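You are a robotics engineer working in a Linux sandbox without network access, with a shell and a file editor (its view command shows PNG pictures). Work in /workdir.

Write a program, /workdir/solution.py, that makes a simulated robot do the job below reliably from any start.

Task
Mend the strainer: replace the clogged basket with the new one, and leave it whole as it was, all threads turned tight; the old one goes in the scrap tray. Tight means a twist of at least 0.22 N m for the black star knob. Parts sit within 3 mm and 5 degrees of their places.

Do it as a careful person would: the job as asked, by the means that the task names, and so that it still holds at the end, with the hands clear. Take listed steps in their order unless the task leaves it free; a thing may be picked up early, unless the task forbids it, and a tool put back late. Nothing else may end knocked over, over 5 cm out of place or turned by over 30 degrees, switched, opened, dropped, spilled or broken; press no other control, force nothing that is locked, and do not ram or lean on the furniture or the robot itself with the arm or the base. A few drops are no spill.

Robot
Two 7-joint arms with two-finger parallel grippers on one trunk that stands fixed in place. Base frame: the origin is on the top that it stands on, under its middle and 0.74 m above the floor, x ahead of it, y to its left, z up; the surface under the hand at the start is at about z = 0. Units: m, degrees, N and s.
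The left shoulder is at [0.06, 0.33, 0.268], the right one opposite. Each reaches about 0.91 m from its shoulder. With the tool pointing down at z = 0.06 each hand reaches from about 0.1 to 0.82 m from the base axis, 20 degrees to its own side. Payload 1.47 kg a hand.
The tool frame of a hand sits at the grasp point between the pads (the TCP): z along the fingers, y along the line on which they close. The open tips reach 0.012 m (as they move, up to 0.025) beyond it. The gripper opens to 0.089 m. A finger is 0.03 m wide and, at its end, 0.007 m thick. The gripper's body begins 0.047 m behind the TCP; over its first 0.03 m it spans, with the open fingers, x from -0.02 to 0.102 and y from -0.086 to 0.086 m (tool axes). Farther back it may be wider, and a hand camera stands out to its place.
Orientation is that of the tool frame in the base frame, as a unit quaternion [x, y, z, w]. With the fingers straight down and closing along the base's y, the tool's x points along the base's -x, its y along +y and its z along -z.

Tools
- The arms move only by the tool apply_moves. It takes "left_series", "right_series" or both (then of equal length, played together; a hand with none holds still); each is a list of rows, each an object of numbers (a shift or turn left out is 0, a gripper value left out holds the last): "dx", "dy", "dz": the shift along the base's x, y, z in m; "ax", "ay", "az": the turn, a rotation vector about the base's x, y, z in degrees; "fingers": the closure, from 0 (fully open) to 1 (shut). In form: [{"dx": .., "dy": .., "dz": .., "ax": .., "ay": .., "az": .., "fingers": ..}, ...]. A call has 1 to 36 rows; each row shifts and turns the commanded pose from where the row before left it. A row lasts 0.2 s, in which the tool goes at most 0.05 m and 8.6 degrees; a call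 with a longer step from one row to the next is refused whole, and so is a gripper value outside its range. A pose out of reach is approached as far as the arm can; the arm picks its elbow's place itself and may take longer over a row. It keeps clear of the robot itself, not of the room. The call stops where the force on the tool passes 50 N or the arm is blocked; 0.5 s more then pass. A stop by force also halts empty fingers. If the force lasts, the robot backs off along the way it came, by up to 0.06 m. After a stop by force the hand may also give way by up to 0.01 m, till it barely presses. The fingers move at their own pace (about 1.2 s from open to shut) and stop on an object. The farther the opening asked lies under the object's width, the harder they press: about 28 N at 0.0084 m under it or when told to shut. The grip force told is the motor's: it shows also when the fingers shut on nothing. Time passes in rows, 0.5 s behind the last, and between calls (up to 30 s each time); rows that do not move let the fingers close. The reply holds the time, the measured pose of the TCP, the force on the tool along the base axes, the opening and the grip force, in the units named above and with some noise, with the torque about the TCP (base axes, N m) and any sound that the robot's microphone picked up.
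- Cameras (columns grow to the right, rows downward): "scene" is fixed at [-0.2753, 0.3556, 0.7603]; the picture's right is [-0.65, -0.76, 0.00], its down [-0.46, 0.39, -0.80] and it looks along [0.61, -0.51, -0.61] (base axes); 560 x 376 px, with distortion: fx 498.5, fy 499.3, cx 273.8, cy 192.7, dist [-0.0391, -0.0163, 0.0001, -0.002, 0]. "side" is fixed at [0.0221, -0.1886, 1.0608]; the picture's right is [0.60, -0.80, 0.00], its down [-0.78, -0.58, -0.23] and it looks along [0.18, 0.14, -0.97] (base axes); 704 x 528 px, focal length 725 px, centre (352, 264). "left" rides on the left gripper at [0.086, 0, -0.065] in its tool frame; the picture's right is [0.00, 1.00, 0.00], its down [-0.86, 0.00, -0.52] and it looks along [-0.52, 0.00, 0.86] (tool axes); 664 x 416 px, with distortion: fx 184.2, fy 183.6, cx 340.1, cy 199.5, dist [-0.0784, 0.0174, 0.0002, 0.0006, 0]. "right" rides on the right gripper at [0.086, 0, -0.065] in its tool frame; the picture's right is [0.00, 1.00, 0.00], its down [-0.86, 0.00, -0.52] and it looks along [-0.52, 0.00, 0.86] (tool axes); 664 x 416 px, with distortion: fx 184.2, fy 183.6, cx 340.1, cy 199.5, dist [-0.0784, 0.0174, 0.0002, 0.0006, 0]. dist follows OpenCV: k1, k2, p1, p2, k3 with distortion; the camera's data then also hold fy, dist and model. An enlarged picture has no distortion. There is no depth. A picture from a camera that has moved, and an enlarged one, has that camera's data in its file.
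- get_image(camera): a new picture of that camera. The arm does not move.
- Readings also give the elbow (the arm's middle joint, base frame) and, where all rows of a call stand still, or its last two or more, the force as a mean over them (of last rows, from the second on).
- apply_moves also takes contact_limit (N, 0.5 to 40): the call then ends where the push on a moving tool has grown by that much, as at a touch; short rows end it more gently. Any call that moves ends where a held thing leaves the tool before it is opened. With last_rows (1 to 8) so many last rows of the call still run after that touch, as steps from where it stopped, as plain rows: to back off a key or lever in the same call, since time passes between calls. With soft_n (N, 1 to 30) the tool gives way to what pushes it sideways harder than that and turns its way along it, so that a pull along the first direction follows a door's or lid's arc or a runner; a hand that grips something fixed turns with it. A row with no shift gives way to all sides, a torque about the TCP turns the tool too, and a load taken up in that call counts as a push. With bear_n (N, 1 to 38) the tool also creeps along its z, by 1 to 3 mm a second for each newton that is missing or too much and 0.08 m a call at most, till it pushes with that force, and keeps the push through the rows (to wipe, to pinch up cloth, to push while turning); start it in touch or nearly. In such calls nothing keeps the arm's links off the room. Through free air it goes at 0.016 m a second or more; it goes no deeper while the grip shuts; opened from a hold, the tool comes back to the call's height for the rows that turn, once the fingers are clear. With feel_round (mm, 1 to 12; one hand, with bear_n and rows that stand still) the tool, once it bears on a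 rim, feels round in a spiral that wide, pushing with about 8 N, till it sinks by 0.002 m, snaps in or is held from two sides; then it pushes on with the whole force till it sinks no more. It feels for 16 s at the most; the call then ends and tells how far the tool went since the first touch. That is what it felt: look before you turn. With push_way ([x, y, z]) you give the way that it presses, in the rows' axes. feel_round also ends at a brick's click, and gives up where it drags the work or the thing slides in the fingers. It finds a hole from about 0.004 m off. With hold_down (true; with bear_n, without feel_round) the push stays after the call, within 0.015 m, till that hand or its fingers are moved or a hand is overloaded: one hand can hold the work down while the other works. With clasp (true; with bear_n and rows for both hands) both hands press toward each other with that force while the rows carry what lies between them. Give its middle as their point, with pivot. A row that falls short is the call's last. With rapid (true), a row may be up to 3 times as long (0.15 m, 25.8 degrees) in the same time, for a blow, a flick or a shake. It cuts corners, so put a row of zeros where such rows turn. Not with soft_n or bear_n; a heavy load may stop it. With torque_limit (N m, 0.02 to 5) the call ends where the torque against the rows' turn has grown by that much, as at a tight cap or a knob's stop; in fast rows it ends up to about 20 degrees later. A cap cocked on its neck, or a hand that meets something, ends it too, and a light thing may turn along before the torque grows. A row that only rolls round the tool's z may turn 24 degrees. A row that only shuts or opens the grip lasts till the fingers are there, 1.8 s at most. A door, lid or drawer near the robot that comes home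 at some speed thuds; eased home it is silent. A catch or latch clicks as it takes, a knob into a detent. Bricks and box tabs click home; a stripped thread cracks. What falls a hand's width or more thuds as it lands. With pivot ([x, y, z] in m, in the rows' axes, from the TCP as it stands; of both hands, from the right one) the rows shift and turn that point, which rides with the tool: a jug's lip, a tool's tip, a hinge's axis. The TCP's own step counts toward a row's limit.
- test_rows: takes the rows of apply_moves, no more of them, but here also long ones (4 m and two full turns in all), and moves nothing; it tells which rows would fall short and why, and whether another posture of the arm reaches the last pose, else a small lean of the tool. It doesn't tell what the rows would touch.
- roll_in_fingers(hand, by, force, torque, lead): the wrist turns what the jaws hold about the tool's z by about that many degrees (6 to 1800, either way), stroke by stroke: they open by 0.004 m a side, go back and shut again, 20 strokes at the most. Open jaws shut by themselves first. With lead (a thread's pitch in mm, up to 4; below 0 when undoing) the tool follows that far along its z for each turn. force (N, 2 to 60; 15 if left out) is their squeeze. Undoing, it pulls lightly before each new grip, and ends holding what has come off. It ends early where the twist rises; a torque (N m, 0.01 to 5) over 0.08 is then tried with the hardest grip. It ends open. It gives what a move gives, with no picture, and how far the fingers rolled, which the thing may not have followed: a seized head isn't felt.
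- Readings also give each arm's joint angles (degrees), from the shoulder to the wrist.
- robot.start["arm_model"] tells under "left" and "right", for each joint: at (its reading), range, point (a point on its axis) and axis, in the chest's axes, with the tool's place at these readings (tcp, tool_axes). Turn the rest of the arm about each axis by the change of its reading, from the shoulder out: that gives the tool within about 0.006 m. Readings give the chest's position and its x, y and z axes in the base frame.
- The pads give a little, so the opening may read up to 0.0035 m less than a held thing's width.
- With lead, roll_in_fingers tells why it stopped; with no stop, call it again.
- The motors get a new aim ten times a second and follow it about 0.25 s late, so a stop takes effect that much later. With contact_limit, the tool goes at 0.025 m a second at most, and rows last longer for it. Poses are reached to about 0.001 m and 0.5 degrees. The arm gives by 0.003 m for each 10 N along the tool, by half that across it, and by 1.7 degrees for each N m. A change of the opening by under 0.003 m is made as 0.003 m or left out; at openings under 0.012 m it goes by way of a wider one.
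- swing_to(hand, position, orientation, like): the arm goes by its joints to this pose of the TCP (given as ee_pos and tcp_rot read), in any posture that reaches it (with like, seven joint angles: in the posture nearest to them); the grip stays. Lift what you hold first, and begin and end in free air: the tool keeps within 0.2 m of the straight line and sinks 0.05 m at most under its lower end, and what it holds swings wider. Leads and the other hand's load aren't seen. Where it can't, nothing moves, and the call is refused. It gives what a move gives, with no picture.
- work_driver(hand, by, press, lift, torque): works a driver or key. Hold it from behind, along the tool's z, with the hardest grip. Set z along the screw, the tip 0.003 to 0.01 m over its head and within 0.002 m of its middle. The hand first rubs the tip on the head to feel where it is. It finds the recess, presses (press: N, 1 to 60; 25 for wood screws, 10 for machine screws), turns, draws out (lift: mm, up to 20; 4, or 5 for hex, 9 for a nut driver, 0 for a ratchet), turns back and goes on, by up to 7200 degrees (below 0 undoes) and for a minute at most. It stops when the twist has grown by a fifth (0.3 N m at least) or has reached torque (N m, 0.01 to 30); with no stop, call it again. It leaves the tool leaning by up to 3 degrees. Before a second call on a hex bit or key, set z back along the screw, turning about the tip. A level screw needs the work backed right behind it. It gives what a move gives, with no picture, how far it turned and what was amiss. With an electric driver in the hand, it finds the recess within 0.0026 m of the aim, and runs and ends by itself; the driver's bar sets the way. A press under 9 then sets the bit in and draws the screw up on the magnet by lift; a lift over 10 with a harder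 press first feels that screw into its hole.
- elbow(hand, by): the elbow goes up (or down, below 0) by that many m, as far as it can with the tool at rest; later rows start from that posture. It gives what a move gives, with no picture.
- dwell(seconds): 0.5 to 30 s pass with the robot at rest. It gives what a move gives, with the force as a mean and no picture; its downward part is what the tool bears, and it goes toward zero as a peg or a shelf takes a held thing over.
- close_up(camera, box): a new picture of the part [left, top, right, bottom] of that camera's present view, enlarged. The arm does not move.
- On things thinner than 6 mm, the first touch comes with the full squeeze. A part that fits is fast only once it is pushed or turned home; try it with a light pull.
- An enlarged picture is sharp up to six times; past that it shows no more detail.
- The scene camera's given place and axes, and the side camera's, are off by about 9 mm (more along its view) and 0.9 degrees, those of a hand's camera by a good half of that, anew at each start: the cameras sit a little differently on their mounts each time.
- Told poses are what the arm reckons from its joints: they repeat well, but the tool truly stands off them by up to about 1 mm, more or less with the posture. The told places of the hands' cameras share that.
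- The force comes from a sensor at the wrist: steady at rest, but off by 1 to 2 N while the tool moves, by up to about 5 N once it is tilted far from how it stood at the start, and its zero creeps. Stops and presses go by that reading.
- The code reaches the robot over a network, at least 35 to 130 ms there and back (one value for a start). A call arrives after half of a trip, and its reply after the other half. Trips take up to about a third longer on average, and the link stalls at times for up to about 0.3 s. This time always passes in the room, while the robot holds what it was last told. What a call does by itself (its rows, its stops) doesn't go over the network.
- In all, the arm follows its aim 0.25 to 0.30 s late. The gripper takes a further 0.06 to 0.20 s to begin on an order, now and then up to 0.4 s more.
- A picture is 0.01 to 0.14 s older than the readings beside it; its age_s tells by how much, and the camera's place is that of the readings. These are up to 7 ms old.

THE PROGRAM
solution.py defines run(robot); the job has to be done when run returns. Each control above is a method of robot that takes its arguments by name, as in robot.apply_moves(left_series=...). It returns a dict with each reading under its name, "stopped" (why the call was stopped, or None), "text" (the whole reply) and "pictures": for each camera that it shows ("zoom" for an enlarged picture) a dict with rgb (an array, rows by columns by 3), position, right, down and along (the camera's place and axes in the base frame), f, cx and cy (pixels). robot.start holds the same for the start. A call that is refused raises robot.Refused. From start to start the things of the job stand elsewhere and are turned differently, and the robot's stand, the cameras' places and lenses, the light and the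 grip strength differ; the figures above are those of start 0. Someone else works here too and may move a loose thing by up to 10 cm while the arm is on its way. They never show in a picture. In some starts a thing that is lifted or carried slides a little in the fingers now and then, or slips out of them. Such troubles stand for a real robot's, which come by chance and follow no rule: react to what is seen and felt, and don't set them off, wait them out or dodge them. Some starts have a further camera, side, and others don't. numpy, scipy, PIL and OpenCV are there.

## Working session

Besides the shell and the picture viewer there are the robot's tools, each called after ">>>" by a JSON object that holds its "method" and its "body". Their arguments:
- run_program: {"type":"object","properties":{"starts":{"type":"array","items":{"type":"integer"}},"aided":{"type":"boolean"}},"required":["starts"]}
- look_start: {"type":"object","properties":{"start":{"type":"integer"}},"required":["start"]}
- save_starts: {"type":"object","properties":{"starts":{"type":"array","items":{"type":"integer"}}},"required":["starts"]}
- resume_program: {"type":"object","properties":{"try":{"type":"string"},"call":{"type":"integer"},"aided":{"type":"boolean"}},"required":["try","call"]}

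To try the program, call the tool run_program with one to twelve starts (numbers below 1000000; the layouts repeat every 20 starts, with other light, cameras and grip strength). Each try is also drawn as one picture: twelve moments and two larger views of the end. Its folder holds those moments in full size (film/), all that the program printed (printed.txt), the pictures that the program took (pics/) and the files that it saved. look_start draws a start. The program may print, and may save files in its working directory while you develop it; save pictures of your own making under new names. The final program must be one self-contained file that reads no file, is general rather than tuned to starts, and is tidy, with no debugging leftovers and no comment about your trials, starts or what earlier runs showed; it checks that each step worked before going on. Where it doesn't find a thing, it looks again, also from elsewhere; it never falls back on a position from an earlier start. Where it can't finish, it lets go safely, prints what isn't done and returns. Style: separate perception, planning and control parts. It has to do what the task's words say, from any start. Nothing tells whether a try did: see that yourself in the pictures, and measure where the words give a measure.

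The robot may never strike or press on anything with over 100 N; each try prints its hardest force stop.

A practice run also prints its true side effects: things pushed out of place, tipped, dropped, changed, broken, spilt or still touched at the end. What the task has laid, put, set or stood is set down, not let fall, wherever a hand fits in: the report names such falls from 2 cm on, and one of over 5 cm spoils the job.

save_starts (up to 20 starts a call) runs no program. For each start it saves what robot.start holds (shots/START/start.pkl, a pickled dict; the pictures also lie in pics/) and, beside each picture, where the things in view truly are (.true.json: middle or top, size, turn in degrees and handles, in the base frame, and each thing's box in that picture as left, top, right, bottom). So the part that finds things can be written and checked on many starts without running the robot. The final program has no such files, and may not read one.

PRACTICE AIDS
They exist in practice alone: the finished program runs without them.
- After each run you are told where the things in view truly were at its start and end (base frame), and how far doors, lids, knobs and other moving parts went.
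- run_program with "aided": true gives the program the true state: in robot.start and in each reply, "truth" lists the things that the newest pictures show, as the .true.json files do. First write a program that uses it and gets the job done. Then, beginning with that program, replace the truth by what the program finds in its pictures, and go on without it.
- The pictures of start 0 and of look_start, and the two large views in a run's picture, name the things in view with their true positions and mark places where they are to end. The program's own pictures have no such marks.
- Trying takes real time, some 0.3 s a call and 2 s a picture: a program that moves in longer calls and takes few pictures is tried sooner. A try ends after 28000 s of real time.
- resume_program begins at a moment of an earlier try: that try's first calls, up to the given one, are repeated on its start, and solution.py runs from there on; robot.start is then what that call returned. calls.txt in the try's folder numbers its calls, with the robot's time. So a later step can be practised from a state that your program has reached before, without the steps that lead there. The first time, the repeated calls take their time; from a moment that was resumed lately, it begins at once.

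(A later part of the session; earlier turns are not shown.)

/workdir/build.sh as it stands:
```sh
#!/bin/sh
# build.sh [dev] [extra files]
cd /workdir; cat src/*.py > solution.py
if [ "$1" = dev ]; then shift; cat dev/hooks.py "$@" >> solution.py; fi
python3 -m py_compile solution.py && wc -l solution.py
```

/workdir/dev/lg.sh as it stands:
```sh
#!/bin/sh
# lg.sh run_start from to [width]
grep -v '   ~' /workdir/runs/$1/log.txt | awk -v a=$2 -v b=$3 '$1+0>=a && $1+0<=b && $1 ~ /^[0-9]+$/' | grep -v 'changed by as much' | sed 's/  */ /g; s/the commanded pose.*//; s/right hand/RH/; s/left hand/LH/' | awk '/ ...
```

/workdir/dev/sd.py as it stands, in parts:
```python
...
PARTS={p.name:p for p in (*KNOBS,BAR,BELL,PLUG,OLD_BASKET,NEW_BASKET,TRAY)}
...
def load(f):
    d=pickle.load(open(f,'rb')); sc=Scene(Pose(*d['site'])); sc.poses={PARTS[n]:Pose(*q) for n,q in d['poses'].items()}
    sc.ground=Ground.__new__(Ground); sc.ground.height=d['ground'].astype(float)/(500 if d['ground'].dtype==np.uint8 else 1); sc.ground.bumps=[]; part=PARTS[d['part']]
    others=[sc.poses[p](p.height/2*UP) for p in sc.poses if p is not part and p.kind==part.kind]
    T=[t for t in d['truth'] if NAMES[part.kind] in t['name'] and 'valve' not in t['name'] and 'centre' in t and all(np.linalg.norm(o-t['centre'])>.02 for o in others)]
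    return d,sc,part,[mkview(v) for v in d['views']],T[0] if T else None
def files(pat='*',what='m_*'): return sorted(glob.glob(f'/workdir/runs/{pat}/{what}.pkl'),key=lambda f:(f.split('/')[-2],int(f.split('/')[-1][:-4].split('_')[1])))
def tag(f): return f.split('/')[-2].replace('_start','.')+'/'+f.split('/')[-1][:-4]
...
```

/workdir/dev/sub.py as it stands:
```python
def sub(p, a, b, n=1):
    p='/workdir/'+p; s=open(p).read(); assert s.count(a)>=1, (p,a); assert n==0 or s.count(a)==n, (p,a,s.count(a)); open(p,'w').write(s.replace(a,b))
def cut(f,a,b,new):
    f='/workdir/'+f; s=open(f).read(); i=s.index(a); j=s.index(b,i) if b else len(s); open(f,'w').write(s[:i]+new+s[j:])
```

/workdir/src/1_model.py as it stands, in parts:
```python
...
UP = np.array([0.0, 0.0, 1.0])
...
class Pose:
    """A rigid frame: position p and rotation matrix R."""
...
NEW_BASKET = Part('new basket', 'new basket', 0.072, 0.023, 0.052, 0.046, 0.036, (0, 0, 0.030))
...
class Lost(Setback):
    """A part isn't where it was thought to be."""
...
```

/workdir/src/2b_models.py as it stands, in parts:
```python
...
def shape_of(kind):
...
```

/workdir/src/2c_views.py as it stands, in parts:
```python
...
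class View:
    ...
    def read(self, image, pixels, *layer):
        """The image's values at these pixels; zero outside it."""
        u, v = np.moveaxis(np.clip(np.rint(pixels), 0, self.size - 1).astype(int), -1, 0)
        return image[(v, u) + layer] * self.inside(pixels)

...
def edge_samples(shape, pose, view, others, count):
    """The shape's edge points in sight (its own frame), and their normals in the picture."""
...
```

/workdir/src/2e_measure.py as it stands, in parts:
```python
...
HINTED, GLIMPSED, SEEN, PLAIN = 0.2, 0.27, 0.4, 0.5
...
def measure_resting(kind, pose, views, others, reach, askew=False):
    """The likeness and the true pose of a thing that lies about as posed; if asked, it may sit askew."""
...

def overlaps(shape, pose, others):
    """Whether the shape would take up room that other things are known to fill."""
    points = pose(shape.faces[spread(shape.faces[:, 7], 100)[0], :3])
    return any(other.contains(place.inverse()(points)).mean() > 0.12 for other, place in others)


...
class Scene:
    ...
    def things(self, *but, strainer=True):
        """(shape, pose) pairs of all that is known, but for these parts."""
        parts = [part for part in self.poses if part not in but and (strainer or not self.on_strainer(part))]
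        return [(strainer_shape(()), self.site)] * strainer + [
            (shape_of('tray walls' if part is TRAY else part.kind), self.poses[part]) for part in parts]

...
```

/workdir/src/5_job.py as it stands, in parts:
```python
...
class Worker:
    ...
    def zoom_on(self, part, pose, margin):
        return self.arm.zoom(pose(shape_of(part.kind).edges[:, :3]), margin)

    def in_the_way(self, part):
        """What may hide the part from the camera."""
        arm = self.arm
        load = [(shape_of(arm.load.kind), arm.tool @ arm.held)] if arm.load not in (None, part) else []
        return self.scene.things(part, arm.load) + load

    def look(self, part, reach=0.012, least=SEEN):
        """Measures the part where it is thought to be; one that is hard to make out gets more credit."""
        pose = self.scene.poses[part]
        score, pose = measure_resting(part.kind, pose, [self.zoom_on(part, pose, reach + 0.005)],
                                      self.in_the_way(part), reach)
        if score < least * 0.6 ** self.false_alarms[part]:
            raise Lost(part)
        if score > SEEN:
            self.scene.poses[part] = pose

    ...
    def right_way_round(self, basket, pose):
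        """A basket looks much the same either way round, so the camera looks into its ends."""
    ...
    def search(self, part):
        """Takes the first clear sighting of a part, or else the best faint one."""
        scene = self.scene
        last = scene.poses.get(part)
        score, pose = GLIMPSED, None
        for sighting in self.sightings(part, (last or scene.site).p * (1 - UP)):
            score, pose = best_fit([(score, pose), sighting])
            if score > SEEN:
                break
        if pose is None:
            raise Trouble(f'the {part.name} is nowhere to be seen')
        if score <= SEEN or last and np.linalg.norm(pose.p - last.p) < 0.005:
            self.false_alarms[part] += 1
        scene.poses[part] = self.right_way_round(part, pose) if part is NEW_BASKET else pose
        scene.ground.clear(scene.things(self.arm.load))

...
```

```bash
cd /workdir && cat src/1_model.py src/2d_find.py
```

```text
"""Replace the clogged basket of the coolant strainer.

The strainer is taken apart (knobs, bar, bell, plug), the clogged basket goes in the scrap tray,
and the strainer is built up again round the new basket, as its leaflet shows.

Parts of this file: geometry and dimensions, perception, planning, control, the job.
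Lengths are in m, angles in degrees, and poses in the robot's base frame unless noted.
"""
from collections import Counter, defaultdict
from contextlib import suppress
from dataclasses import dataclass
from functools import cache, cached_property, partial
from itertools import product

import cv2
import numpy as np
from scipy import ndimage
from scipy.spatial.transform import Rotation

# ----------------------------------------------------------------------------------------------
# Geometry
# ----------------------------------------------------------------------------------------------

UP = np.array([0.0, 0.0, 1.0])


def wrap(angle, period=360):
    return (angle + period / 2) % period - period / 2


def heading(vector):
    return np.degrees(np.arctan2(vector[1], vector[0]))


def toward(angle):
    return np.array([np.cos(np.radians(angle)), np.sin(np.radians(angle)), 0.0])


def turn(rotation_vector):
    return Rotation.from_rotvec(rotation_vector, degrees=True).as_matrix()


def turn_between(start, end):
    return Rotation.from_matrix(end @ start.T).as_rotvec(degrees=True)


def swing(start, end):
    """The rotation vector of the smallest turn that takes one unit vector to another."""
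    axis = np.cross(start, end)
    size = np.linalg.norm(axis)
    return axis * np.degrees(np.arctan2(size, start @ end)) / max(size, 1e-9)


def level_distance(a, b):
    return float(np.hypot(a[0] - b[0], a[1] - b[1]))


class Pose:
    """A rigid frame: position p and rotation matrix R."""

    def __init__(self, p=(0, 0, 0), R=None):
        self.p = np.array(p, float)
        self.R = np.eye(3) if R is None else R

    def __matmul__(self, other):
        return Pose(self.p + self.R @ other.p, self.R @ other.R)

    def __call__(self, points):
        return np.asarray(points) @ self.R.T + self.p

    def inverse(self):
        return Pose(-self.R.T @ self.p, self.R.T)

    def shifted(self, shift):
        return Pose(self.p + shift, self.R)

    def raised(self, height):
        return self.shifted(height * UP)

    def at_height(self, z):
        return self.raised(z - self.p[2])

    @property
    def axis(self):
        return self.R[:, 2]

    @property
    def yaw(self):
        return heading(self.R[:, 0])

    @property
    def lean(self):
        return np.degrees(np.arctan2(self.R[2, 0], -self.R[2, 2]))

    @property
    def tilt(self):
        return np.degrees(np.arccos(np.clip(self.R[2, 2], -1, 1)))


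def upright(position, yaw=0.0):
    return Pose(position, turn(yaw * UP))


def tool_pose(position, yaw, lean=0.0):
    """Fingers down, camera side towards yaw; a positive lean points the fingers that way too."""
    return Pose(position, turn(yaw * UP) @ turn([0, -lean, 0]) @ np.diag([1.0, -1.0, -1.0]))


# ----------------------------------------------------------------------------------------------
# Dimensions
# ----------------------------------------------------------------------------------------------

STUD_OFFSET = 0.064
STUD_TOP = 0.177
THREAD_PITCH = 0.00125
THREAD_START = 0.172
BASE_SIZE = (0.1837, 0.1095, 0.008)
TRAY_SIZE = (0.15, 0.12, 0.04)
TRAY_FLOOR = 0.004
FULL_GAP = 0.089
PAD_MIDDLE = 0.012
SHOULDERS = {'left': np.array([0.06, 0.33, 0.268]), 'right': np.array([0.06, -0.33, 0.268])}


def finger_tip(gap):
    """How far the finger tips reach beyond the TCP at this opening."""
    return float(np.interp(gap, [0.035, 0.055, 0.072, FULL_GAP], [0.025, 0.0223, 0.0185, 0.012]))


@dataclass(frozen=True)
class Part:
    """A loose part. Its frame stands at the middle of its foot, with z along its axis.

    It is gripped at the height grip when it stands, with the finger tips over the height ledge,
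    and at the height waist when it has fallen.
    """
    name: str
    kind: str
    height: float
    radius: float
    grip: float
    grip_width: float
    waist: float
    seat: tuple
    ledge: float = 0.0


KNOBS = (Part('first knob', 'knob', 0.022, 0.018, 0.0155, 0.0325, 0.015, (-STUD_OFFSET, 0, 0.164)),
         Part('second knob', 'knob', 0.022, 0.018, 0.0155, 0.0325, 0.015, (STUD_OFFSET, 0, 0.164)))
BAR = Part('clamp bar', 'bar', 0.012, 0.085, 0.015, 0.030, 0.006, (0, 0, 0.152))
BELL = Part('bell cover', 'bell', 0.108, 0.036, 0.063, 0.072, 0.055, (0, 0, 0.044))
PLUG = Part('magnet plug', 'plug', 0.035, 0.023, 0.032, 0.0156, 0.0153, (0, 0, 0.088), ledge=0.017)
OLD_BASKET = Part('clogged basket', 'old basket', 0.072, 0.023, 0.052, 0.046, 0.036, (0, 0, 0.030))
NEW_BASKET = Part('new basket', 'new basket', 0.072, 0.023, 0.052, 0.046, 0.036, (0, 0, 0.030))
TRAY = Part('scrap tray', 'tray', TRAY_SIZE[2], 0.096, 0, 0, 0, ())

ROUND_KINDS = ('bell', 'plug', 'old basket', 'new basket')
FALLEN_TILTS = {'knob': (55, 90, 180), 'plug': (73, 131, 180), 'bell': (90,), 'old basket': (90, 180),
                'new basket': (90, 180)}


class Trouble(Exception):
    """The job can't go on."""


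class Setback(Exception):
    """A step didn't work and may be tried again."""


class Halted(Setback):
    """A move ended short of its aim."""


class Lost(Setback):
    """A part isn't where it was thought to be."""

    def __init__(self, part):
        super().__init__(f'the {part.name} was not where it should be')
        self.part = part


# ----------------------------------------------------------------------------------------------
# Perception: the table, and finding things on it
# ----------------------------------------------------------------------------------------------

LEAST_PATCH, FULL_PATCH = 0.0008, 0.004


def lattice(*axes):
    return np.stack(np.meshgrid(*axes, indexing='ij'), axis=-1).reshape(-1, len(axes)).astype(float)


def steps(reach, step):
    count = round(reach / step)
    return np.arange(-count, count + 1) * step


def ring_round(site):
    return np.array([site.p + radius * toward(a) for radius in (0.13, 0.17, 0.21) for a in range(0, 360, 6)])


def warmth(colours):
    return np.log((colours[..., 0] + 1e-3) / (colours[..., 2] + 1e-3))


def table_colour(views, site):
    """The colour that the table round the strainer has in these views of one camera.

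    The leaflet's card may be nearly as grey, but is warmer.
    """
    ring = ring_round(site)
    samples = np.vstack([view.read(view.rgb, view.project(ring[view.shows(ring)])[:, None], np.arange(3))
                         for view in views])
    if not len(samples):
        return None
    warmths = warmth(samples)
    typical = max(warmths, key=lambda value: np.sum(np.abs(warmths - value) < 0.025) * (1 - 4 * value))
    alike = samples[np.abs(warmths - typical) < 0.03]
    return np.median(alike[:, 1]) * alike.sum(axis=0) / alike[:, 1].sum()


def table_pixels(view, seeds):
    """The pixels of bare table: smooth grey that hangs together with that at the seeds."""
    brightness = view.shades.mean(axis=2)
    smooth = view.slopes[..., 0] < np.maximum(3.2 * view.grain, 0.014) ** 2
    plain = (view.shades.max(axis=2) < 1.16 * view.shades.min(axis=2)) & (cv2.blur(warmth(view.shades), (5, 5)) < 0.04)
    alike = (smooth & plain & (brightness > 0.45) & (brightness < 1.4)).astype(np.uint8)
    _, regions = cv2.connectedComponents(cv2.morphologyEx(alike, cv2.MORPH_OPEN, np.ones((4, 4))), connectivity=4)
    hits = np.bincount(view.read(regions, view.project(seeds[view.shows(seeds)])), minlength=1)
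    table = [region for region in np.flatnonzero(hits >= 4)
             if region and 0.7 < np.median(brightness[regions == region]) < 1.2]
    return cv2.morphologyEx(np.isin(regions, table).astype(np.uint8), cv2.MORPH_CLOSE, np.ones((7, 7))) > 0


class Ground:
    """An upper bound on the height of whatever stands on the table, apart from the known things.

    Space through which a camera saw the table is empty, and so is all above it.
    The tool poses on the way to which the hand met something are kept as bumps.
    """
    CELL = 0.005
    CORNER = np.array([-0.35, -0.85])
    SIZE = (300, 340)
    LEVELS = np.arange(20) * 0.014

    def __init__(self, views, site, known):
        spots = self.CORNER + lattice(*[np.arange(0, n, 2) + 1 for n in self.SIZE]) * self.CELL
        points = np.dstack([spots[:, None].repeat(len(self.LEVELS), 1), self.LEVELS + np.zeros((len(spots), 1))])
        seeds = ring_round(site)
        empty = np.any([view.read(table_pixels(view, seeds), view.project(points)) for view in views], axis=0)
        heights = np.cumprod(~empty, axis=1).sum(axis=1) * self.LEVELS[1]
        self.height = np.kron(heights.reshape(self.SIZE[0] // 2, -1), np.ones((2, 2)))
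        self.bumps = []
        self.clear(known)

    def bare_from(self, spots, eye):
        """Whether the table was bare at each spot, with nothing standing between it and the eye."""
        rays = spots[:, None] + np.linspace(0, 0.9, 24)[:, None] * (eye - spots)[:, None]
        return np.all(self.height[self.cells(rays)] <= rays[..., 2], axis=1)

    def clear(self, known):
        covered = ndimage.binary_fill_holes(self.relief(known) > 0)
        self.height[ndimage.distance_transform_edt(~covered) * self.CELL < 0.025] = 0
        self.height = ndimage.grey_opening(self.height, 5)

    def block(self, shape, pose):
        self.height = np.maximum(self.height, self.relief([(shape, pose)]))

    def cells(self, points):
        index = np.floor((np.asarray(points)[..., :2] - self.CORNER) / self.CELL).astype(int)
        return tuple(np.moveaxis(np.clip(index, 0, np.array(self.SIZE) - 1), -1, 0))

    def relief(self, things):
        """The height map of these (shape, pose) pairs alone."""
        relief = np.zeros(self.SIZE)
        for shape, pose in things:
            for solid in shape.solids:
                points = pose(solid.edges[:, :3])
                hull = cv2.convexHull(np.column_stack(self.cells(points)[::-1]).astype(np.int32))
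                relief = np.maximum(relief, cv2.fillConvexPoly(np.zeros(self.SIZE), hull, points[:, 2].max()))
        return relief


def resting(shape, rotation):
    """The pose in which the shape, so turned, lies on the table with its middle over the origin."""
    position = -rotation @ shape.middle
    position[2] = -(shape.edges[:, :3] @ rotation[2]).min()
    return Pose(position, rotation)


@cache
def rests(kind, tilts=(0,)):
    """The ways in which a thing rests on the table with its axis at one of these tilts."""
    shape = shape_of(kind)
    period = {'knob': 60, 'bar': 180, 'tray': 180, 'strainer': 180}.get(kind, 10)
    return [resting(shape, turn(yaw * UP) @ turn([0, tilt, 0]) @ turn(30 * UP * (kind == 'knob' and 0 < tilt < 180)))
            for tilt in tilts for yaw in (range(0, 360, 15) if tilt % 180 else range(0, period, 10))]


def search_resolution(shape):
    return float(np.clip(shape.reach / 18, 0.0012, 0.004))


def best_fit(fits):
    return max(fits, key=lambda fit: fit[0])


def best_first(fits):
    return sorted(fits, key=lambda fit: -fit[0])


def best_of(shape, pose, views, shifts, others, count=80):
    """The best mean likeness in the views among these shifts, and the pose that has it."""
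    scores = np.mean([likeness(shape, pose, view, shifts, others, count) for view in views], axis=0)
    return scores.max(), pose.shifted(shifts[scores.argmax()])


def best_shift(shape, pose, views, reach, others=()):
    step = 1.6 * search_resolution(shape)
    return best_of(shape, pose, views, lattice(steps(reach, step), steps(reach, step), [0]), others)


def promising(kind, marks, view):
    """Whether the picture has the thing's telling colour at each of these points."""
    colour = MARKS[kind][0]
    marked = view.colours[..., colour] > 0.4
    if colour in (GREY, MESH):
        marked &= view.slopes[..., 0] > (3 * view.grain) ** 2
    distance = ndimage.distance_transform_edt(~ndimage.binary_opening(marked, np.ones((2, 2))))
    depth = view.camera.inverse()(marks)[:, 2]
    return view.read(distance, view.project(marks)) * depth / view.focal[0] < MARKS[kind][2]


def distinct(shape, found, count):
    """The best few of these (likeness, pose) pairs that differ from one another."""
    kept = []
    for _, pose in best_first(found)[:200]:
        if len(kept) < count and all(level_distance(pose(shape.middle), other(shape.middle)) > 0.02
                                     or pose.axis @ other.axis < 0.9 for other in kept):
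            kept.append(pose)
    return kept


def candidates(kind, views, centre, reach, others=()):
    """Where the pictures may show the thing standing on the table: (likeness, pose), the best first."""
    shape = shape_of(kind)
    cells = centre * (1 - UP) + lattice(steps(reach, 0.03), steps(reach, 0.03), [0])
    cells = cells[np.linalg.norm(cells[:, :2] - centre[:2], axis=1) < reach + 0.02]
    marks = cells + MARKS[kind][1] * UP
    shown = np.array([view.shows(marks, others) for view in views])
    views = [view.coarse(view.camera.p * (1 - UP) + marks[0] * UP, search_resolution(shape)) for view in views]
    votes = shown & np.array([promising(kind, marks, view) for view in views])
    votes &= 2 * votes.sum(axis=0) >= shown.sum(axis=0)
    nearness = np.array([1 / np.linalg.norm(marks - view.camera.p, axis=1) for view in views]) * votes
    found = [best_shift(shape, pose.shifted(cells[i]), [views[k]], 0.016, others)
             for i in range(len(cells)) for k in np.argsort(-nearness[:, i])[:2] if votes[k, i]
             for pose in rests(kind)]
    ranked = []
    for pose in distinct(shape, found, 10):
        scores = [best_shift(shape, pose, [view], 0.008, others)[0] for view in views
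                  if view.shows(pose(shape.middle)[None], others)[0]]
        ranked.append((sum(scores) / (len(scores) + 0.2), pose))
    return best_first(ranked)


def newcomers(view, ground, known, centre, reach):
    """The spots where the picture shows many sharp edges though the table was bare, the likeliest first."""
    offsets, eye = steps(reach, ground.CELL), view.camera.p
    spots = centre * (1 - UP) + lattice(offsets, offsets, [0])
    bare = (ground.bare_from(spots, eye) & view.shows(spots, known)).reshape(len(offsets), -1)
    pixel = view.camera.inverse()(spots)[:, 2] / view.focal[0] * np.linalg.norm(eye - spots, axis=1) / eye[2]
    clear = ndimage.distance_transform_edt(bare).ravel() * ground.CELL > 0.004 + 3 * pixel
    slopes = view.read(ndimage.maximum_filter(view.slopes[..., 0], 3), view.project(spots))
    sharp = clear * ramp(np.sqrt(slopes), 0.035, 0.08) * ground.CELL ** 2
    labels, count = ndimage.label(ndimage.binary_dilation(sharp.reshape(bare.shape) > 0, iterations=3))
    patches = [sharp * (labels.ravel() == label) for label in range(1, count + 1)]
    found = [(patch.sum(), patch @ spots / patch.sum()) for patch in patches if patch.sum() > LEAST_PATCH]
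    return [spot for _, spot in best_first(
        (min(area, FULL_PATCH) / (1 + (level_distance(spot, centre) / 0.15) ** 2), spot) for area, spot in found)]


def calibrate(views, site, parts):
    """Sets the mount of the camera that took these views; gives the strainer's likeness and pose."""
    shape, lens = strainer_shape(parts), views[0].lens
    lens.mount = Pose()
    coarse = [view.coarse(site(shape.middle), 0.0015) for view in views]
    shifts = lattice(*[steps(0.021, 0.003)] * 3)
    trials = [(turned, [likeness(shape, turned, view, shifts, count=120) for view in coarse])
              for turned in (site @ upright([0, 0, 0], yaw) for yaw in steps(10, 2.5))]
    site, scores = max(trials, key=lambda trial: np.max(trial[1], axis=1).sum())
    seen = shifts[np.argmax(scores, axis=1)]
    causes = np.vstack([np.column_stack([np.eye(3)[:, :2], -view.camera.R]) for view in views])
    guess = np.linalg.lstsq(causes, seen.ravel(), rcond=0.05)[0]
    site, lens.mount = site.shifted([guess[0], guess[1], 0]), Pose(guess[2:])

    def moved(unknowns):
        return site @ upright([unknowns[6], unknowns[7], 0], unknowns[8])

    unknowns = fit_edges(shape, views, lambda values, view: (moved(values), nudged(view.camera, values[:6])),
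                         np.array([0.004] * 3 + [0.5] * 3 + [0.004, 0.004, 4]),
                         (0.005, 0.004, 0.003, 0.002, 0.0015, 0.001, 0.001), count=500)
    lens.mount = nudged(lens.mount, unknowns[:6])
    site = moved(unknowns)
    return np.mean([likeness(shape, site, view, NO_SHIFT, count=200) for view in views]), site
```

```bash
cd /workdir && grep -n 'put_on new basket' runs/028_start561/log.txt | head; dev/lg.sh 028_start561 0 2000 150 | awk '/put_on new basket/{f=1} f' | head -70
```

```text
221: 346  549.9  put_on new basket
 346 549.9 put_on new basket
 346 549.9 fetch new basket SeatGoal
 346 549.9 grips right 0.1s [(4.5, -90, 30), (5.1, -75, 30), (6.3, 60, -30)]
 349 556.0 at right [ 0.1512 -0.1935 0.126 ] yaw -90 lean 30 cost 4.5 j 49 14 78 e -4
 350 556.0 rest new basket 0.44 [ 0.1505 -0.1977 -0.0001] yaw 2 tilt 0 err [-0.5 -0.7 -0.1] ttilt 0
 350 556.0 grips right 0.1s [(4.4, -90, 30), (5.0, -75, 30), (6.5, 60, -30)]
 354 559.5 at right [ 0.1506 -0.192 0.1195] yaw -90 lean 30 cost 4.4 j 50 15 76 e -4
 355 563.1 felt False dz 0.7 [ 1.6 -1.4 3.6]
 356 563.1 rest new basket 0.03 [ 0.1539 -0.2054 -0.0001] yaw 2 tilt 0 err [ 45.9 -58.4 -0.1] ttilt 0
 356 563.1 !! Lost the new basket was not where it should be
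 360 567.9 search new basket
 364 575.9 at right [ 0.1913 -0.0784 0.3005] yaw 55 lean 0 cost 3.2 j 5 3 80 e -0
 365 575.9 new [[0.086, -0.184], [-0.14, -0.338], [-0.131, 0.224]] truth [([0.108, -0.147, 0.036], 0)]
 365 575.9 cand new basket 1.1s [(0.46, [0.109, -0.145], 0), (0.3, [0.225, 0.076], 0), (0.29, [0.192, 0.005], 0)]
 369 581.4 at right [ 0.1265 -0.064 0.3 ] yaw 10 lean 0 cost 3.7 j 20 14 83 e -1
 374 588.1 at right [ 0.1655 -0.0639 0.3003] yaw 150 lean -0 cost 3.8 j -10 -6 80 e -0
 375 588.1 identify new basket 2s 0.64 [ 0.1079 -0.1464 0. ] yaw 1 tilt 0 err [-0.1 0.6 0. ] ttilt 0
 379 595.0 at right [ 0.1489 -0.0664 0.301 ] yaw 75 lean 0 cost 2.2 j 6 4 81 e -0
 380 595.0 hollow 0.091 facing 0.86
 380 595.0 fetch new basket SeatGoal
 380 595.0 grips right 0.1s [(8.0, 75, -15), (10.3, 60, -15), (10.5, 90, -15)]
 384 600.2 at right [ 0.1083 -0.143 0.1339] yaw 75 lean -15 cost 8.0 j 11 7 69 e -0
 385 600.2 rest new basket 0.43 [ 0.1087 -0.147 -0. ] yaw 1 tilt 0 err [ 0.7 0. -0. ] ttilt 0
 385 600.2 grips right 0.1s [(10.1, 75, -15), (10.5, 90, -15), (10.6, 60, -15)]
 389 603.6 at right [ 0.1103 -0.1437 0.1338] yaw 75 lean -15 cost 10.1 j 11 6 69 e -0
 390 607.9 felt False dz 0.5 [ 0.4 -0.1 -0.3]
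 391 607.9 rest new basket 0.00 [ 0.1009 -0.1548 -0. ] yaw 1 tilt 0 err [-7.1 -7.8 -0. ] ttilt 0
 391 607.9 !! Lost the new basket was not where it should be
 393 610.4 search new basket
 397 615.0 at right [ 0.1494 -0.0675 0.3005] yaw 75 lean 0 cost 2.2 j 6 4 81 e -0
 398 615.0 new [[0.091, -0.197], [-0.14, -0.335]] truth [([0.108, -0.147, 0.036], 0)]
 398 615.0 cand new basket 1.0s [(0.3, [0.109, -0.151], 0), (0.27, [0.214, 0.078], 0), (0.23, [0.184, 0.007], 0)]
 402 621.1 at right [ 0.1706 -0.0763 0.2999] yaw 7 lean -0 cost 3.7 j 16 11 82 e -1
 407 627.8 at right [ 0.1708 -0.0765 0.3 ] yaw 147 lean 0 cost 3.8 j -10 -7 82 e -0
 408 627.8 identify new basket 2s 0.62 [ 0.1078 -0.1467 -0. ] yaw -1 tilt 0 err [-0.2 0.3 -0. ] ttilt 0
 412 634.2 at right [ 0.1483 -0.0665 0.2997] yaw 75 lean 0 cost 2.2 j 6 4 81 e -0
 413 634.2 hollow 0.093 facing 0.86
 413 634.2 fetch new basket SeatGoal
 413 634.2 grips left 0.1s [(10.1, 60, -15), (10.8, 75, -15), (11.7, 60, 0)]
 413 634.2 go_home
 417 638.4 at right [ 0.1485 -0.0662 0.4199] yaw 75 lean 0 cost 0.0 j 6 4 99 e -0
 424 655.0 at left [ 0.1094 -0.1437 0.1342] yaw 60 lean -15 cost 10.1 j 61 10 31 e -0
 425 655.0 rest new basket 0.61 [ 0.1075 -0.1483 -0. ] yaw -1 tilt 0 err [-0.5 -1.3 -0. ] ttilt 0
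 425 655.0 grips left 0.1s [(9.1, 60, -15), (9.7, 75, -15), (10.5, 75, 0)]
 429 658.5 at left [ 0.1093 -0.1455 0.1334] yaw 60 lean -15 cost 9.1 j 60 9 31 e -0
 430 662.7 felt False dz -0.2 [-0.3 -0.7 -0.3]
 431 662.7 rest new basket 0.00 [ 0.0988 -0.1541 -0.0001] yaw -1 tilt 0 err [-9.2 -7.1 -0.1] ttilt 0
 431 662.7 !! Lost the new basket was not where it should be
 435 666.9 search new basket
 439 674.1 at left [ 0.1484 -0.1082 0.3004] yaw -85 lean -0 cost 1.8 j 51 8 75 e -0
 440 674.1 new [[0.104, -0.142], [-0.041, 0.352]] truth [([0.108, -0.147, 0.036], 0)]
 440 674.1 cand new basket 1.0s [(0.34, [0.175, -0.028], 0), (0.32, [0.531, -0.006], 0), (0.32, [0.107, -0.148], 0)]
 444 680.4 at left [ 0.1044 -0.1026 0.2997] yaw -155 lean -0 cost 1.6 j 45 10 75 e -0
 449 686.2 at left [ 0.1043 -0.1023 0.3007] yaw -45 lean -0 cost 1.6 j 60 18 77 e -1
 450 686.2 identify new basket 2s 0.65 [ 0.1075 -0.1482 0.0721] yaw 179 tilt 180 err [-0.5 -1.2 0.1] ttilt 0
 454 692.1 at left [ 0.148 -0.1091 0.3003] yaw -84 lean -0 cost 1.8 j 54 10 75 e -0
 455 692.1 hollow 0.084 facing 0.97
 455 692.1 fetch new basket SeatGoal
 455 692.1 grips left 0.2s [(9.1, 60, -15), (9.6, 75, -15), (10.5, 75, 0)]
 459 700.2 at left [ 0.1084 -0.1455 0.1334] yaw 60 lean -15 cost 9.1 j 98 45 42 e -2
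 460 700.2 rest new basket 0.60 [ 0.1076 -0.1482 0.0001] yaw -2 tilt 0 err [-0.4 -1.2 0.1] ttilt 0
 460 700.2 grips left 0.1s [(9.1, 60, -15), (9.7, 75, -15), (10.5, 75, 0)]
 464 703.7 at left [ 0.1083 -0.1457 0.1335] yaw 60 lean -15 cost 9.1 j 98 45 42 e -2
 465 707.9 felt False dz -0.0 [-0.3 -0.4 -0.5]
 466 707.9 rest new basket 0.00 [ 0.0997 -0.1547 0.0001] yaw -2 tilt 0 err [-8.3 -7.7 0.1] ttilt 0
 466 707.9 !! Lost the new basket was not where it should be
 470 712.1 search new basket
 474 719.3 at left [ 0.1485 -0.1079 0.3 ] yaw -84 lean 0 cost 1.8 j 56 11 75 e -1
 475 719.3 new [[0.105, -0.145], [-0.043, 0.355]] truth [([0.108, -0.147, 0.036], 0)]
 475 719.3 cand new basket 1.0s [(0.32, [0.175, -0.028], 0), (0.31, [0.108, -0.148], 0), (0.3, [0.261, -0.013], 0)]
```

```bash
cd /workdir && dev/lg.sh 028_start572 508 575 200
```

```text
 508 702.1 rest bell 0.72 [0.5002 0.0079 0.0441] yaw 44 tilt 0 err [ 0.2 -1.1 0.1] ttilt 0
 508 702.1 put_on clamp bar
 508 702.1 fetch clamp bar SeatGoal
 508 702.1 grips right 0.0s [(0.1, -1, 0), (2.4, 179, 0), (3.0, -1, -15)]
 512 708.0 at right [ 0.4371 -0.1708 0.0595] yaw -1 lean -0 cost 0.1 j 51 -14 34 e -0
 513 708.0 rest bar 0.88 [ 0.4371 -0.1709 -0.0001] yaw -1 tilt 0 err [ 0.1 -0.9 -0.1] ttilt 0
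 513 708.0 grips right 0.0s [(0.1, -1, 0), (2.4, 179, 0), (3.0, -1, -15)]
 517 711.4 at right [ 0.4371 -0.1706 0.0592] yaw -1 lean -0 cost 0.1 j 51 -14 34 e -0
 518 713.9 felt False dz -0.1 [-0.1 0.6 0. ]
 519 713.9 rest bar 0.95 [ 0.4372 -0.1711 -0.0003] yaw -1 tilt 0 err [ 0.2 -1.1 -0.3] ttilt 0
 520 715.7 gap 0.03
 520 715.7 set_down SeatGoal
 524 721.9 at right [0.4992 0.0086 0.2291] yaw -1 lean 0 cost 0.1 j 54 -22 71 e -1
 525 721.9 held bar 0.90 moved [-0.2 0.9 -0. ] lean 0.2 err [ 0. -1.4 0.1] ttilt 0
 529 725.3 at right [0.5003 0.0098 0.2297] yaw -1 lean 0 cost 0.1 j 54 -22 70 e -1
 530 728.9 felt True dz 4.0 [-0.1 0.6 1. ]
 530 728.9 let_go clamp bar
 534 733.1 at right [0.5002 0.0095 0.2111] yaw -1 lean 0 cost 0.0 j 52 -22 68 e -1
 535 733.1 rest bar 0.82 [0.5 0.0084 0.152 ] yaw -2 tilt 0 err [ 0. -1.6 0. ] ttilt 0
 535 733.1 put_on first knob
 535 733.1 fetch first knob StudGoal
 535 733.1 grips right 0.1s [(0.8, 170, 0), (3.1, 110, 0), (3.3, -70, 0)]
 537 739.2 at right [0.3401 0.0515 0.0691] yaw 170 lean -0 cost 0.8 j 75 -56 58 e -8
 538 739.2 rest knob 0.71 [ 0.3399 0.0514 -0. ] yaw 170 tilt 0 err [-0.1 -1.6 -0. ] ttilt 0
 538 739.2 grips right 0.1s [(0.8, 170, 0), (3.1, 110, 0), (3.3, -70, 0)]
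 542 742.6 at right [0.3395 0.0507 0.069 ] yaw 170 lean 1 cost 0.8 j 75 -55 58 e -8
 543 745.4 felt False dz -0.4 [0. 0.6 0.4]
 544 745.4 rest knob 0.61 [ 0.3399 0.0517 -0. ] yaw 170 tilt 0 err [-0.1 -1.3 -0. ] ttilt 0
 545 747.0 gap 0.0337
 545 747.0 set_down StudGoal
 545 747.0 go_home
 549 753.9 at right [0.3395 0.052 0.4197] yaw 170 lean -0 cost 0.0 j 100 -30 102 e -3
 550 753.9 REFUSED swing_to it found no way there; nothing moved
 550 753.9 !! Setback the right arm could not swing: it found no way there; nothing moved
 553 757.0 set_down StudGoal
 557 762.2 at right [0.4357 0.0096 0.2294] yaw 179 lean -0 cost 2.3 j 93 -47 82 e -8
 558 762.2 held knob 0.66 moved [-0.2 -0.6 0.6] lean -0.1 err [-0.2 -1.1 -0.4] ttilt 0
 561 765.1 at right [0.435 0.0101 0.2299] yaw 179 lean -0 cost 2.3 j 93 -46 82 e -8
 562 767.3 felt True dz 11.0 [-0.5 0. 0.7]
 563 785.3 spiral [0.4345 0.0094 0.1987]
 563 785.3 run_down first knob
```

```bash
cd /workdir && cat dev/sd.py && cat dev/margins.py && sed -n 1,139p src/2a_shapes.py | grep -n "def \|class " 
```

```text
import sys,glob,time,pickle,os
exec(''.join(open(f).read() for f in sorted(glob.glob('/workdir/src/[123]*.py'))),globals())
np.set_printoptions(precision=3,suppress=True,linewidth=200)
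PARTS={p.name:p for p in (*KNOBS,BAR,BELL,PLUG,OLD_BASKET,NEW_BASKET,TRAY)}
NAMES={'knob':'knob','bar':'clamp bar','bell':'bell','plug':'plug','old basket':'clogged','new basket':'new basket','tray':'tray'}
def mkview(d):
    L=Lens(); L.mount=Pose(*d['mount']); L.table_colour=d['table']; return View(d['pic'],L,Pose(*d['tool']),d['gap'])
def load(f):
    d=pickle.load(open(f,'rb')); sc=Scene(Pose(*d['site'])); sc.poses={PARTS[n]:Pose(*q) for n,q in d['poses'].items()}
    sc.ground=Ground.__new__(Ground); sc.ground.height=d['ground'].astype(float)/(500 if d['ground'].dtype==np.uint8 else 1); sc.ground.bumps=[]; part=PARTS[d['part']]
    others=[sc.poses[p](p.height/2*UP) for p in sc.poses if p is not part and p.kind==part.kind]
    T=[t for t in d['truth'] if NAMES[part.kind] in t['name'] and 'valve' not in t['name'] and 'centre' in t and all(np.linalg.norm(o-t['centre'])>.02 for o in others)]
    return d,sc,part,[mkview(v) for v in d['views']],T[0] if T else None
def files(pat='*',what='m_*'): return sorted(glob.glob(f'/workdir/runs/{pat}/{what}.pkl'),key=lambda f:(f.split('/')[-2],int(f.split('/')[-1][:-4].split('_')[1])))
def tag(f): return f.split('/')[-2].replace('_start','.')+'/'+f.split('/')[-1][:-4]
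def sheet(ims,cols,w,h,out='t'):
    rows=-(-len(ims)//cols); M=np.zeros((rows*h,cols*w,3),np.uint8)
    for i,(im,txt) in enumerate(ims):
        a=cv2.resize(np.clip(im,0,255).astype(np.uint8),(w,h),interpolation=cv2.INTER_AREA); cv2.putText(a,txt,(2,11),0,.38,(255,255,0),1); M[i//cols*h:][:h,i%cols*w:][:,:w]=a
    cv2.imwrite(f'/workdir/v/{out}.png',M[...,::-1])
import json
from PIL import Image
def raw(run,n):
    f=sorted(g for g in glob.glob(f'/workdir/runs/{run}/pics/*_*t.png'))
    L={'left':Lens(),'right':Lens()}; V=[]
    for g in f[:n]:
        j=json.load(open(g[:-3]+'json')); j['rgb']=np.array(Image.open(g).convert('RGB'))
        cam=Pose(j['position'],np.column_stack([j['right'],j['down'],j['along']]))
        tool=cam@Pose([.086,0,-.065],Rotation.from_matrix(np.array([[0,1,0],[-.857,0,-.515],[-.515,0,.857]]).T).as_matrix()).inverse()
        V.append(View(j,L['left' if 'left' in g else 'right'],tool,.089))
    return V
import sys,glob,re,collections,numpy as np
S=collections.defaultdict(list)
for f in sorted(sum([glob.glob(f'runs/{r}_*/log.txt') for r in sys.argv[1:]],[])):
    L=open(f).read().split('\n')
    for i,l in enumerate(L):
        m=re.search(r' (rest|held|identify) ([a-z ]+?) (?:\d+s )?(-?\d\.\d\d) .*err \[(.*?)\]',l)
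        if m:
            e=np.linalg.norm(np.array(m.group(4).split(),float)); k=m.group(1)
            if k=='rest' and 'felt' in L[i-1]: k='between'
            S[k,m.group(2),e<5].append((float(m.group(3)),f[5:8]+'.'+f[14:17]+'/'+l.split()[0]))
        m=re.search(r' calib (\d\.\d\d)',l)
        if m: S['calib','',True].append((float(m.group(1)),f[5:8]+'.'+f[14:17]))
        m=re.search(r' cand ([a-z ]+?) \S+s \[\((-?[\d.]+),',l)
        if m and int(l.split()[0])<30: S['cand',m.group(1),True].append((float(m.group(2)),f[5:8]+'.'+f[14:17]))
for k in sorted(S):
    v=sorted(S[k],reverse=not k[2]); print(k,len(v),'med',v[len(v)//2][0],v[:3])
12:def subdivide(corners):
22:def unit(vectors):
26:class Solid:
32:    def __init__(self, profile, at, outline=CIRCLE):
52:    def hides(self, points, eye):
63:def drum(radius, low, high, colour, at=Pose()):
67:def block(length, width, low, high, colour, at=Pose()):
74:def ball_round(points):
79:class Shape:
82:    def __init__(self, *solids):
89:    def hides(self, points, eye):
97:    def contains(self, points):
101:    def facing_edges(self, eye):
107:    def apparent_length(self, eye):
113:    def visible_edges(self, eye, count):
122:    def visible_faces(self, eye, count):
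132:def spread(sizes, count):
```

```bash
cd /workdir && cat > dev/vis.py <<'EOF'
exec(open('/workdir/dev/sd.py').read())
rows=[]
for f in files('02[2-8]*','m_*_rest'):
    try: d,sc,part,V,T=load(f)
    except Exception as e: continue
    if len(V)!=1: continue
    pose=Pose(*d['pose']); shape=shape_of(part.kind)
    load_=PARTS.get(d['load']) if d['load'] else None
    others=sc.things(part,load_)
    n=len(edge_samples(shape,pose,V[0],others,100)[0])
    n0=len(edge_samples(shape,pose,V[0],[],100)[0])
    s,p=measure_resting(part.kind,pose,V,others,0.004) if n<55 else (9,pose)
    e=np.linalg.norm(pose(part.height/2*UP)-T['centre'])*1000 if T else -1
    rows.append((n,n0,part.kind,round(float(s),2),round(e,1),tag(f)))
rows.sort()
print(len(rows))
for r in rows[:70]: print(r)
import collections
print(collections.Counter((r[2],r[0]//10*10) for r in rows))
EOF
OMP_NUM_THREADS=1 timeout 550 python3 dev/vis.py
```

```text
313
(0, 100, 'new basket', 0.0, np.float64(0.7), '028.561/m_391_rest')
(9, 100, 'new basket', 0.0, np.float64(1.4), '028.561/m_431_rest')
(10, 100, 'new basket', 0.0, np.float64(1.4), '028.561/m_738_rest')
(10, 100, 'new basket', 0.0, np.float64(1.6), '028.561/m_602_rest')
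(11, 100, 'new basket', 0.0, np.float64(1.3), '028.561/m_466_rest')
(11, 100, 'new basket', 0.0, np.float64(1.3), '028.561/m_637_rest')
(11, 100, 'new basket', 0.0, np.float64(1.3), '028.561/m_706_rest')
(12, 100, 'new basket', 0.0, np.float64(1.5), '028.561/m_569_rest')
(13, 100, 'new basket', 0.0, np.float64(1.5), '028.561/m_501_rest')
(13, 100, 'new basket', 0.0, np.float64(1.6), '028.561/m_668_rest')
(14, 100, 'new basket', 0.0, np.float64(1.4), '028.561/m_778_rest')
(14, 100, 'new basket', 0.0, np.float64(1.6), '028.561/m_534_rest')
(16, 100, 'new basket', 0.0, np.float64(1.5), '028.561/m_812_rest')
(21, 90, 'knob', 0.0, np.float64(491.6), '023.518/m_1129_rest')
(30, 100, 'knob', 0.16, np.float64(232.4), '023.509/m_1026_rest')
(38, 100, 'knob', 0.06, np.float64(236.5), '023.511/m_1372_rest')
(49, 100, 'new basket', 0.43, np.float64(0.6), '028.561/m_385_rest')
(50, 100, 'knob', 0.05, np.float64(235.9), '023.511/m_944_rest')
(50, 100, 'knob', 0.18, np.float64(232.4), '023.509/m_1031_rest')
(52, 94, 'knob', 0.0, np.float64(234.3), '023.501/m_876_rest')
(52, 95, 'knob', 0.19, np.float64(266.2), '023.509/m_968_rest')
(54, 83, 'plug', 0.34, np.float64(0.9), '023.506/m_284_rest')
(55, 100, 'new basket', 9.0, np.float64(256.0), '024.506/m_919_rest')
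(55, 100, 'new basket', 9.0, np.float64(256.0), '024.506/m_937_rest')
(55, 100, 'new basket', 9.0, np.float64(256.0), '024.506/m_956_rest')
(56, 84, 'plug', 9.0, np.float64(1.1), '025.500/m_250_rest')
(56, 85, 'plug', 9.0, np.float64(0.8), '025.520/m_285_rest')
(56, 100, 'new basket', 9.0, np.float64(256.0), '024.506/m_901_rest')
(56, 100, 'new basket', 9.0, np.float64(256.0), '024.506/m_910_rest')
(56, 100, 'new basket', 9.0, np.float64(256.0), '024.506/m_929_rest')
(56, 100, 'new basket', 9.0, np.float64(256.0), '024.506/m_946_rest')
(56, 100, 'new basket', 9.0, np.float64(256.0), '024.506/m_966_rest')
(57, 88, 'plug', 9.0, np.float64(0.9), '022.412/m_239_rest')
(57, 93, 'knob', 9.0, np.float64(237.3), '023.501/m_900_rest')
(57, 100, 'knob', 9.0, np.float64(266.2), '023.509/m_964_rest')
(58, 100, 'new basket', 9.0, np.float64(138.9), '023.502/m_794_rest')
(58, 100, 'new basket', 9.0, np.float64(138.9), '023.502/m_802_rest')
(58, 100, 'new basket', 9.0, np.float64(145.6), '023.502/m_1002_rest')
(58, 100, 'new basket', 9.0, np.float64(145.6), '023.502/m_1017_rest')
(58, 100, 'new basket', 9.0, np.float64(145.6), '023.502/m_1031_rest')
(58, 100, 'new basket', 9.0, np.float64(145.6), '023.502/m_1046_rest')
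(58, 100, 'new basket', 9.0, np.float64(145.6), '023.502/m_1061_rest')
(58, 100, 'new basket', 9.0, np.float64(145.6), '023.502/m_1076_rest')
(58, 100, 'new basket', 9.0, np.float64(145.6), '023.502/m_989_rest')
(59, 84, 'plug', 9.0, np.float64(1.0), '024.506/m_284_rest')
(59, 87, 'plug', 9.0, np.float64(1.5), '028.577/m_239_rest')
(59, 88, 'plug', 9.0, np.float64(1.1), '028.561/m_254_rest')
(59, 89, 'plug', 9.0, np.float64(1.9), '028.569/m_278_rest')
(59, 100, 'new basket', 9.0, np.float64(143.4), '023.502/m_700_rest')
(59, 100, 'new basket', 9.0, np.float64(145.3), '023.502/m_890_rest')
(59, 100, 'new basket', 9.0, np.float64(163.8), '024.500/m_1196_rest')
(59, 100, 'new basket', 9.0, np.float64(1076.4), '024.523/m_537_rest')
(60, 82, 'plug', 9.0, np.float64(0.6), '024.537/m_237_rest')
(60, 85, 'plug', 9.0, np.float64(1.8), '025.521/m_253_rest')
(60, 100, 'new basket', 9.0, np.float64(145.6), '023.502/m_1011_rest')
(60, 100, 'new basket', 9.0, np.float64(145.6), '023.502/m_1025_rest')
(60, 100, 'new basket', 9.0, np.float64(145.6), '023.502/m_1040_rest')
(60, 100, 'new basket', 9.0, np.float64(145.6), '023.502/m_1055_rest')
(60, 100, 'new basket', 9.0, np.float64(145.6), '023.502/m_1070_rest')
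(60, 100, 'new basket', 9.0, np.float64(145.6), '023.502/m_983_rest')
(60, 100, 'new basket', 9.0, np.float64(145.6), '023.502/m_996_rest')
(60, 100, 'new basket', 9.0, np.float64(165.6), '024.500/m_805_rest')
(60, 100, 'new basket', 9.0, np.float64(165.6), '024.500/m_825_rest')
(60, 100, 'new basket', 9.0, np.float64(1074.2), '024.523/m_970_rest')
(60, 100, 'new basket', 9.0, np.float64(1076.4), '024.523/m_557_rest')
(60, 100, 'new basket', 9.0, np.float64(1076.4), '024.523/m_575_rest')
(60, 100, 'new basket', 9.0, np.float64(1076.4), '024.523/m_594_rest')
(60, 100, 'new basket', 9.0, np.float64(1076.4), '024.523/m_612_rest')
(60, 100, 'new basket', 9.0, np.float64(1076.4), '024.523/m_631_rest')
(61, 100, 'new basket', 9.0, np.float64(165.4), '024.500/m_1553_rest')
Counter({('new basket', 100): 79, ('new basket', 60): 36, ('knob', 90): 22, ('new basket', 50): 21, ('knob', 60): 20, ('new basket', 80): 16, ('new basket', 10): 11, ('plug', 60): 11, ('new basket', 70): 11, ('knob', 70): 10, ('bell', 100): 9, ('plug', 50): 8, ('old basket', 100): 7, ('knob', 50): 6, ('bell', 70): 5, ('plug', 70): 5, ('bell', 80): 5, ('new basket', 90): 5, ('bell', 90): 5, ('knob', 100): 4, ('plug', 80): 3, ('new basket', 0): 2, ('knob', 30): 2, ('old basket', 80): 2, ('knob', 80): 2, ('bar', 100): 2, ('knob', 20): 1, ('new basket', 40): 1, ('bell', 60): 1, ('plug', 100): 1})
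```

```bash
cd /workdir && python3 - <<'EOF'
exec(open('/workdir/dev/sub.py').read())
sub('src/5_job.py','''        """Measures the part where it is thought to be; one that is hard to make out gets more credit."""
        pose = self.scene.poses[part]
        score, pose = measure_resting(part.kind, pose, [self.zoom_on(part, pose, reach + 0.005)],
                                      self.in_the_way(part), reach)
        if score < least * 0.6 ** self.false_alarms[part]:
            raise Lost(part)
''','''        """Measures the part where it is thought to be, unless something hides it from here.

        A part that has proved hard to make out gets more credit.
        """
        pose, others = self.scene.poses[part], self.in_the_way(part)
        view = self.zoom_on(part, pose, reach + 0.005)
        if hidden(part.kind, pose, view, others):
            return
        score, pose = measure_resting(part.kind, pose, [view], others, reach)
        if score < least - 0.15 * self.false_alarms[part]:
            raise Lost(part)
''')
sub('src/5_job.py','''        if score <= SEEN or last and np.linalg.norm(pose.p - last.p) < 0.005:
            self.false_alarms[part] += 1
        scene.poses[part] = self.right_way_round(part, pose) if part is NEW_BASKET else pose
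''','''        scene.poses[part] = pose = self.right_way_round(part, pose) if part is NEW_BASKET else pose
        if score <= SEEN or last and np.linalg.norm(pose.p - last.p) < 0.005:
            self.false_alarms[part] += 1
''')
sub('src/2e_measure.py','''def overlaps(shape, pose, others):''','''def hidden(kind, pose, view, others):
    """Whether too little of a thing's outline would be in sight to judge by."""
    return len(edge_samples(shape_of(kind), pose, view, others, 100)[0]) < 33


def overlaps(shape, pose, others):''')
EOF
./build.sh dev
```

```text
2273 solution.py
```

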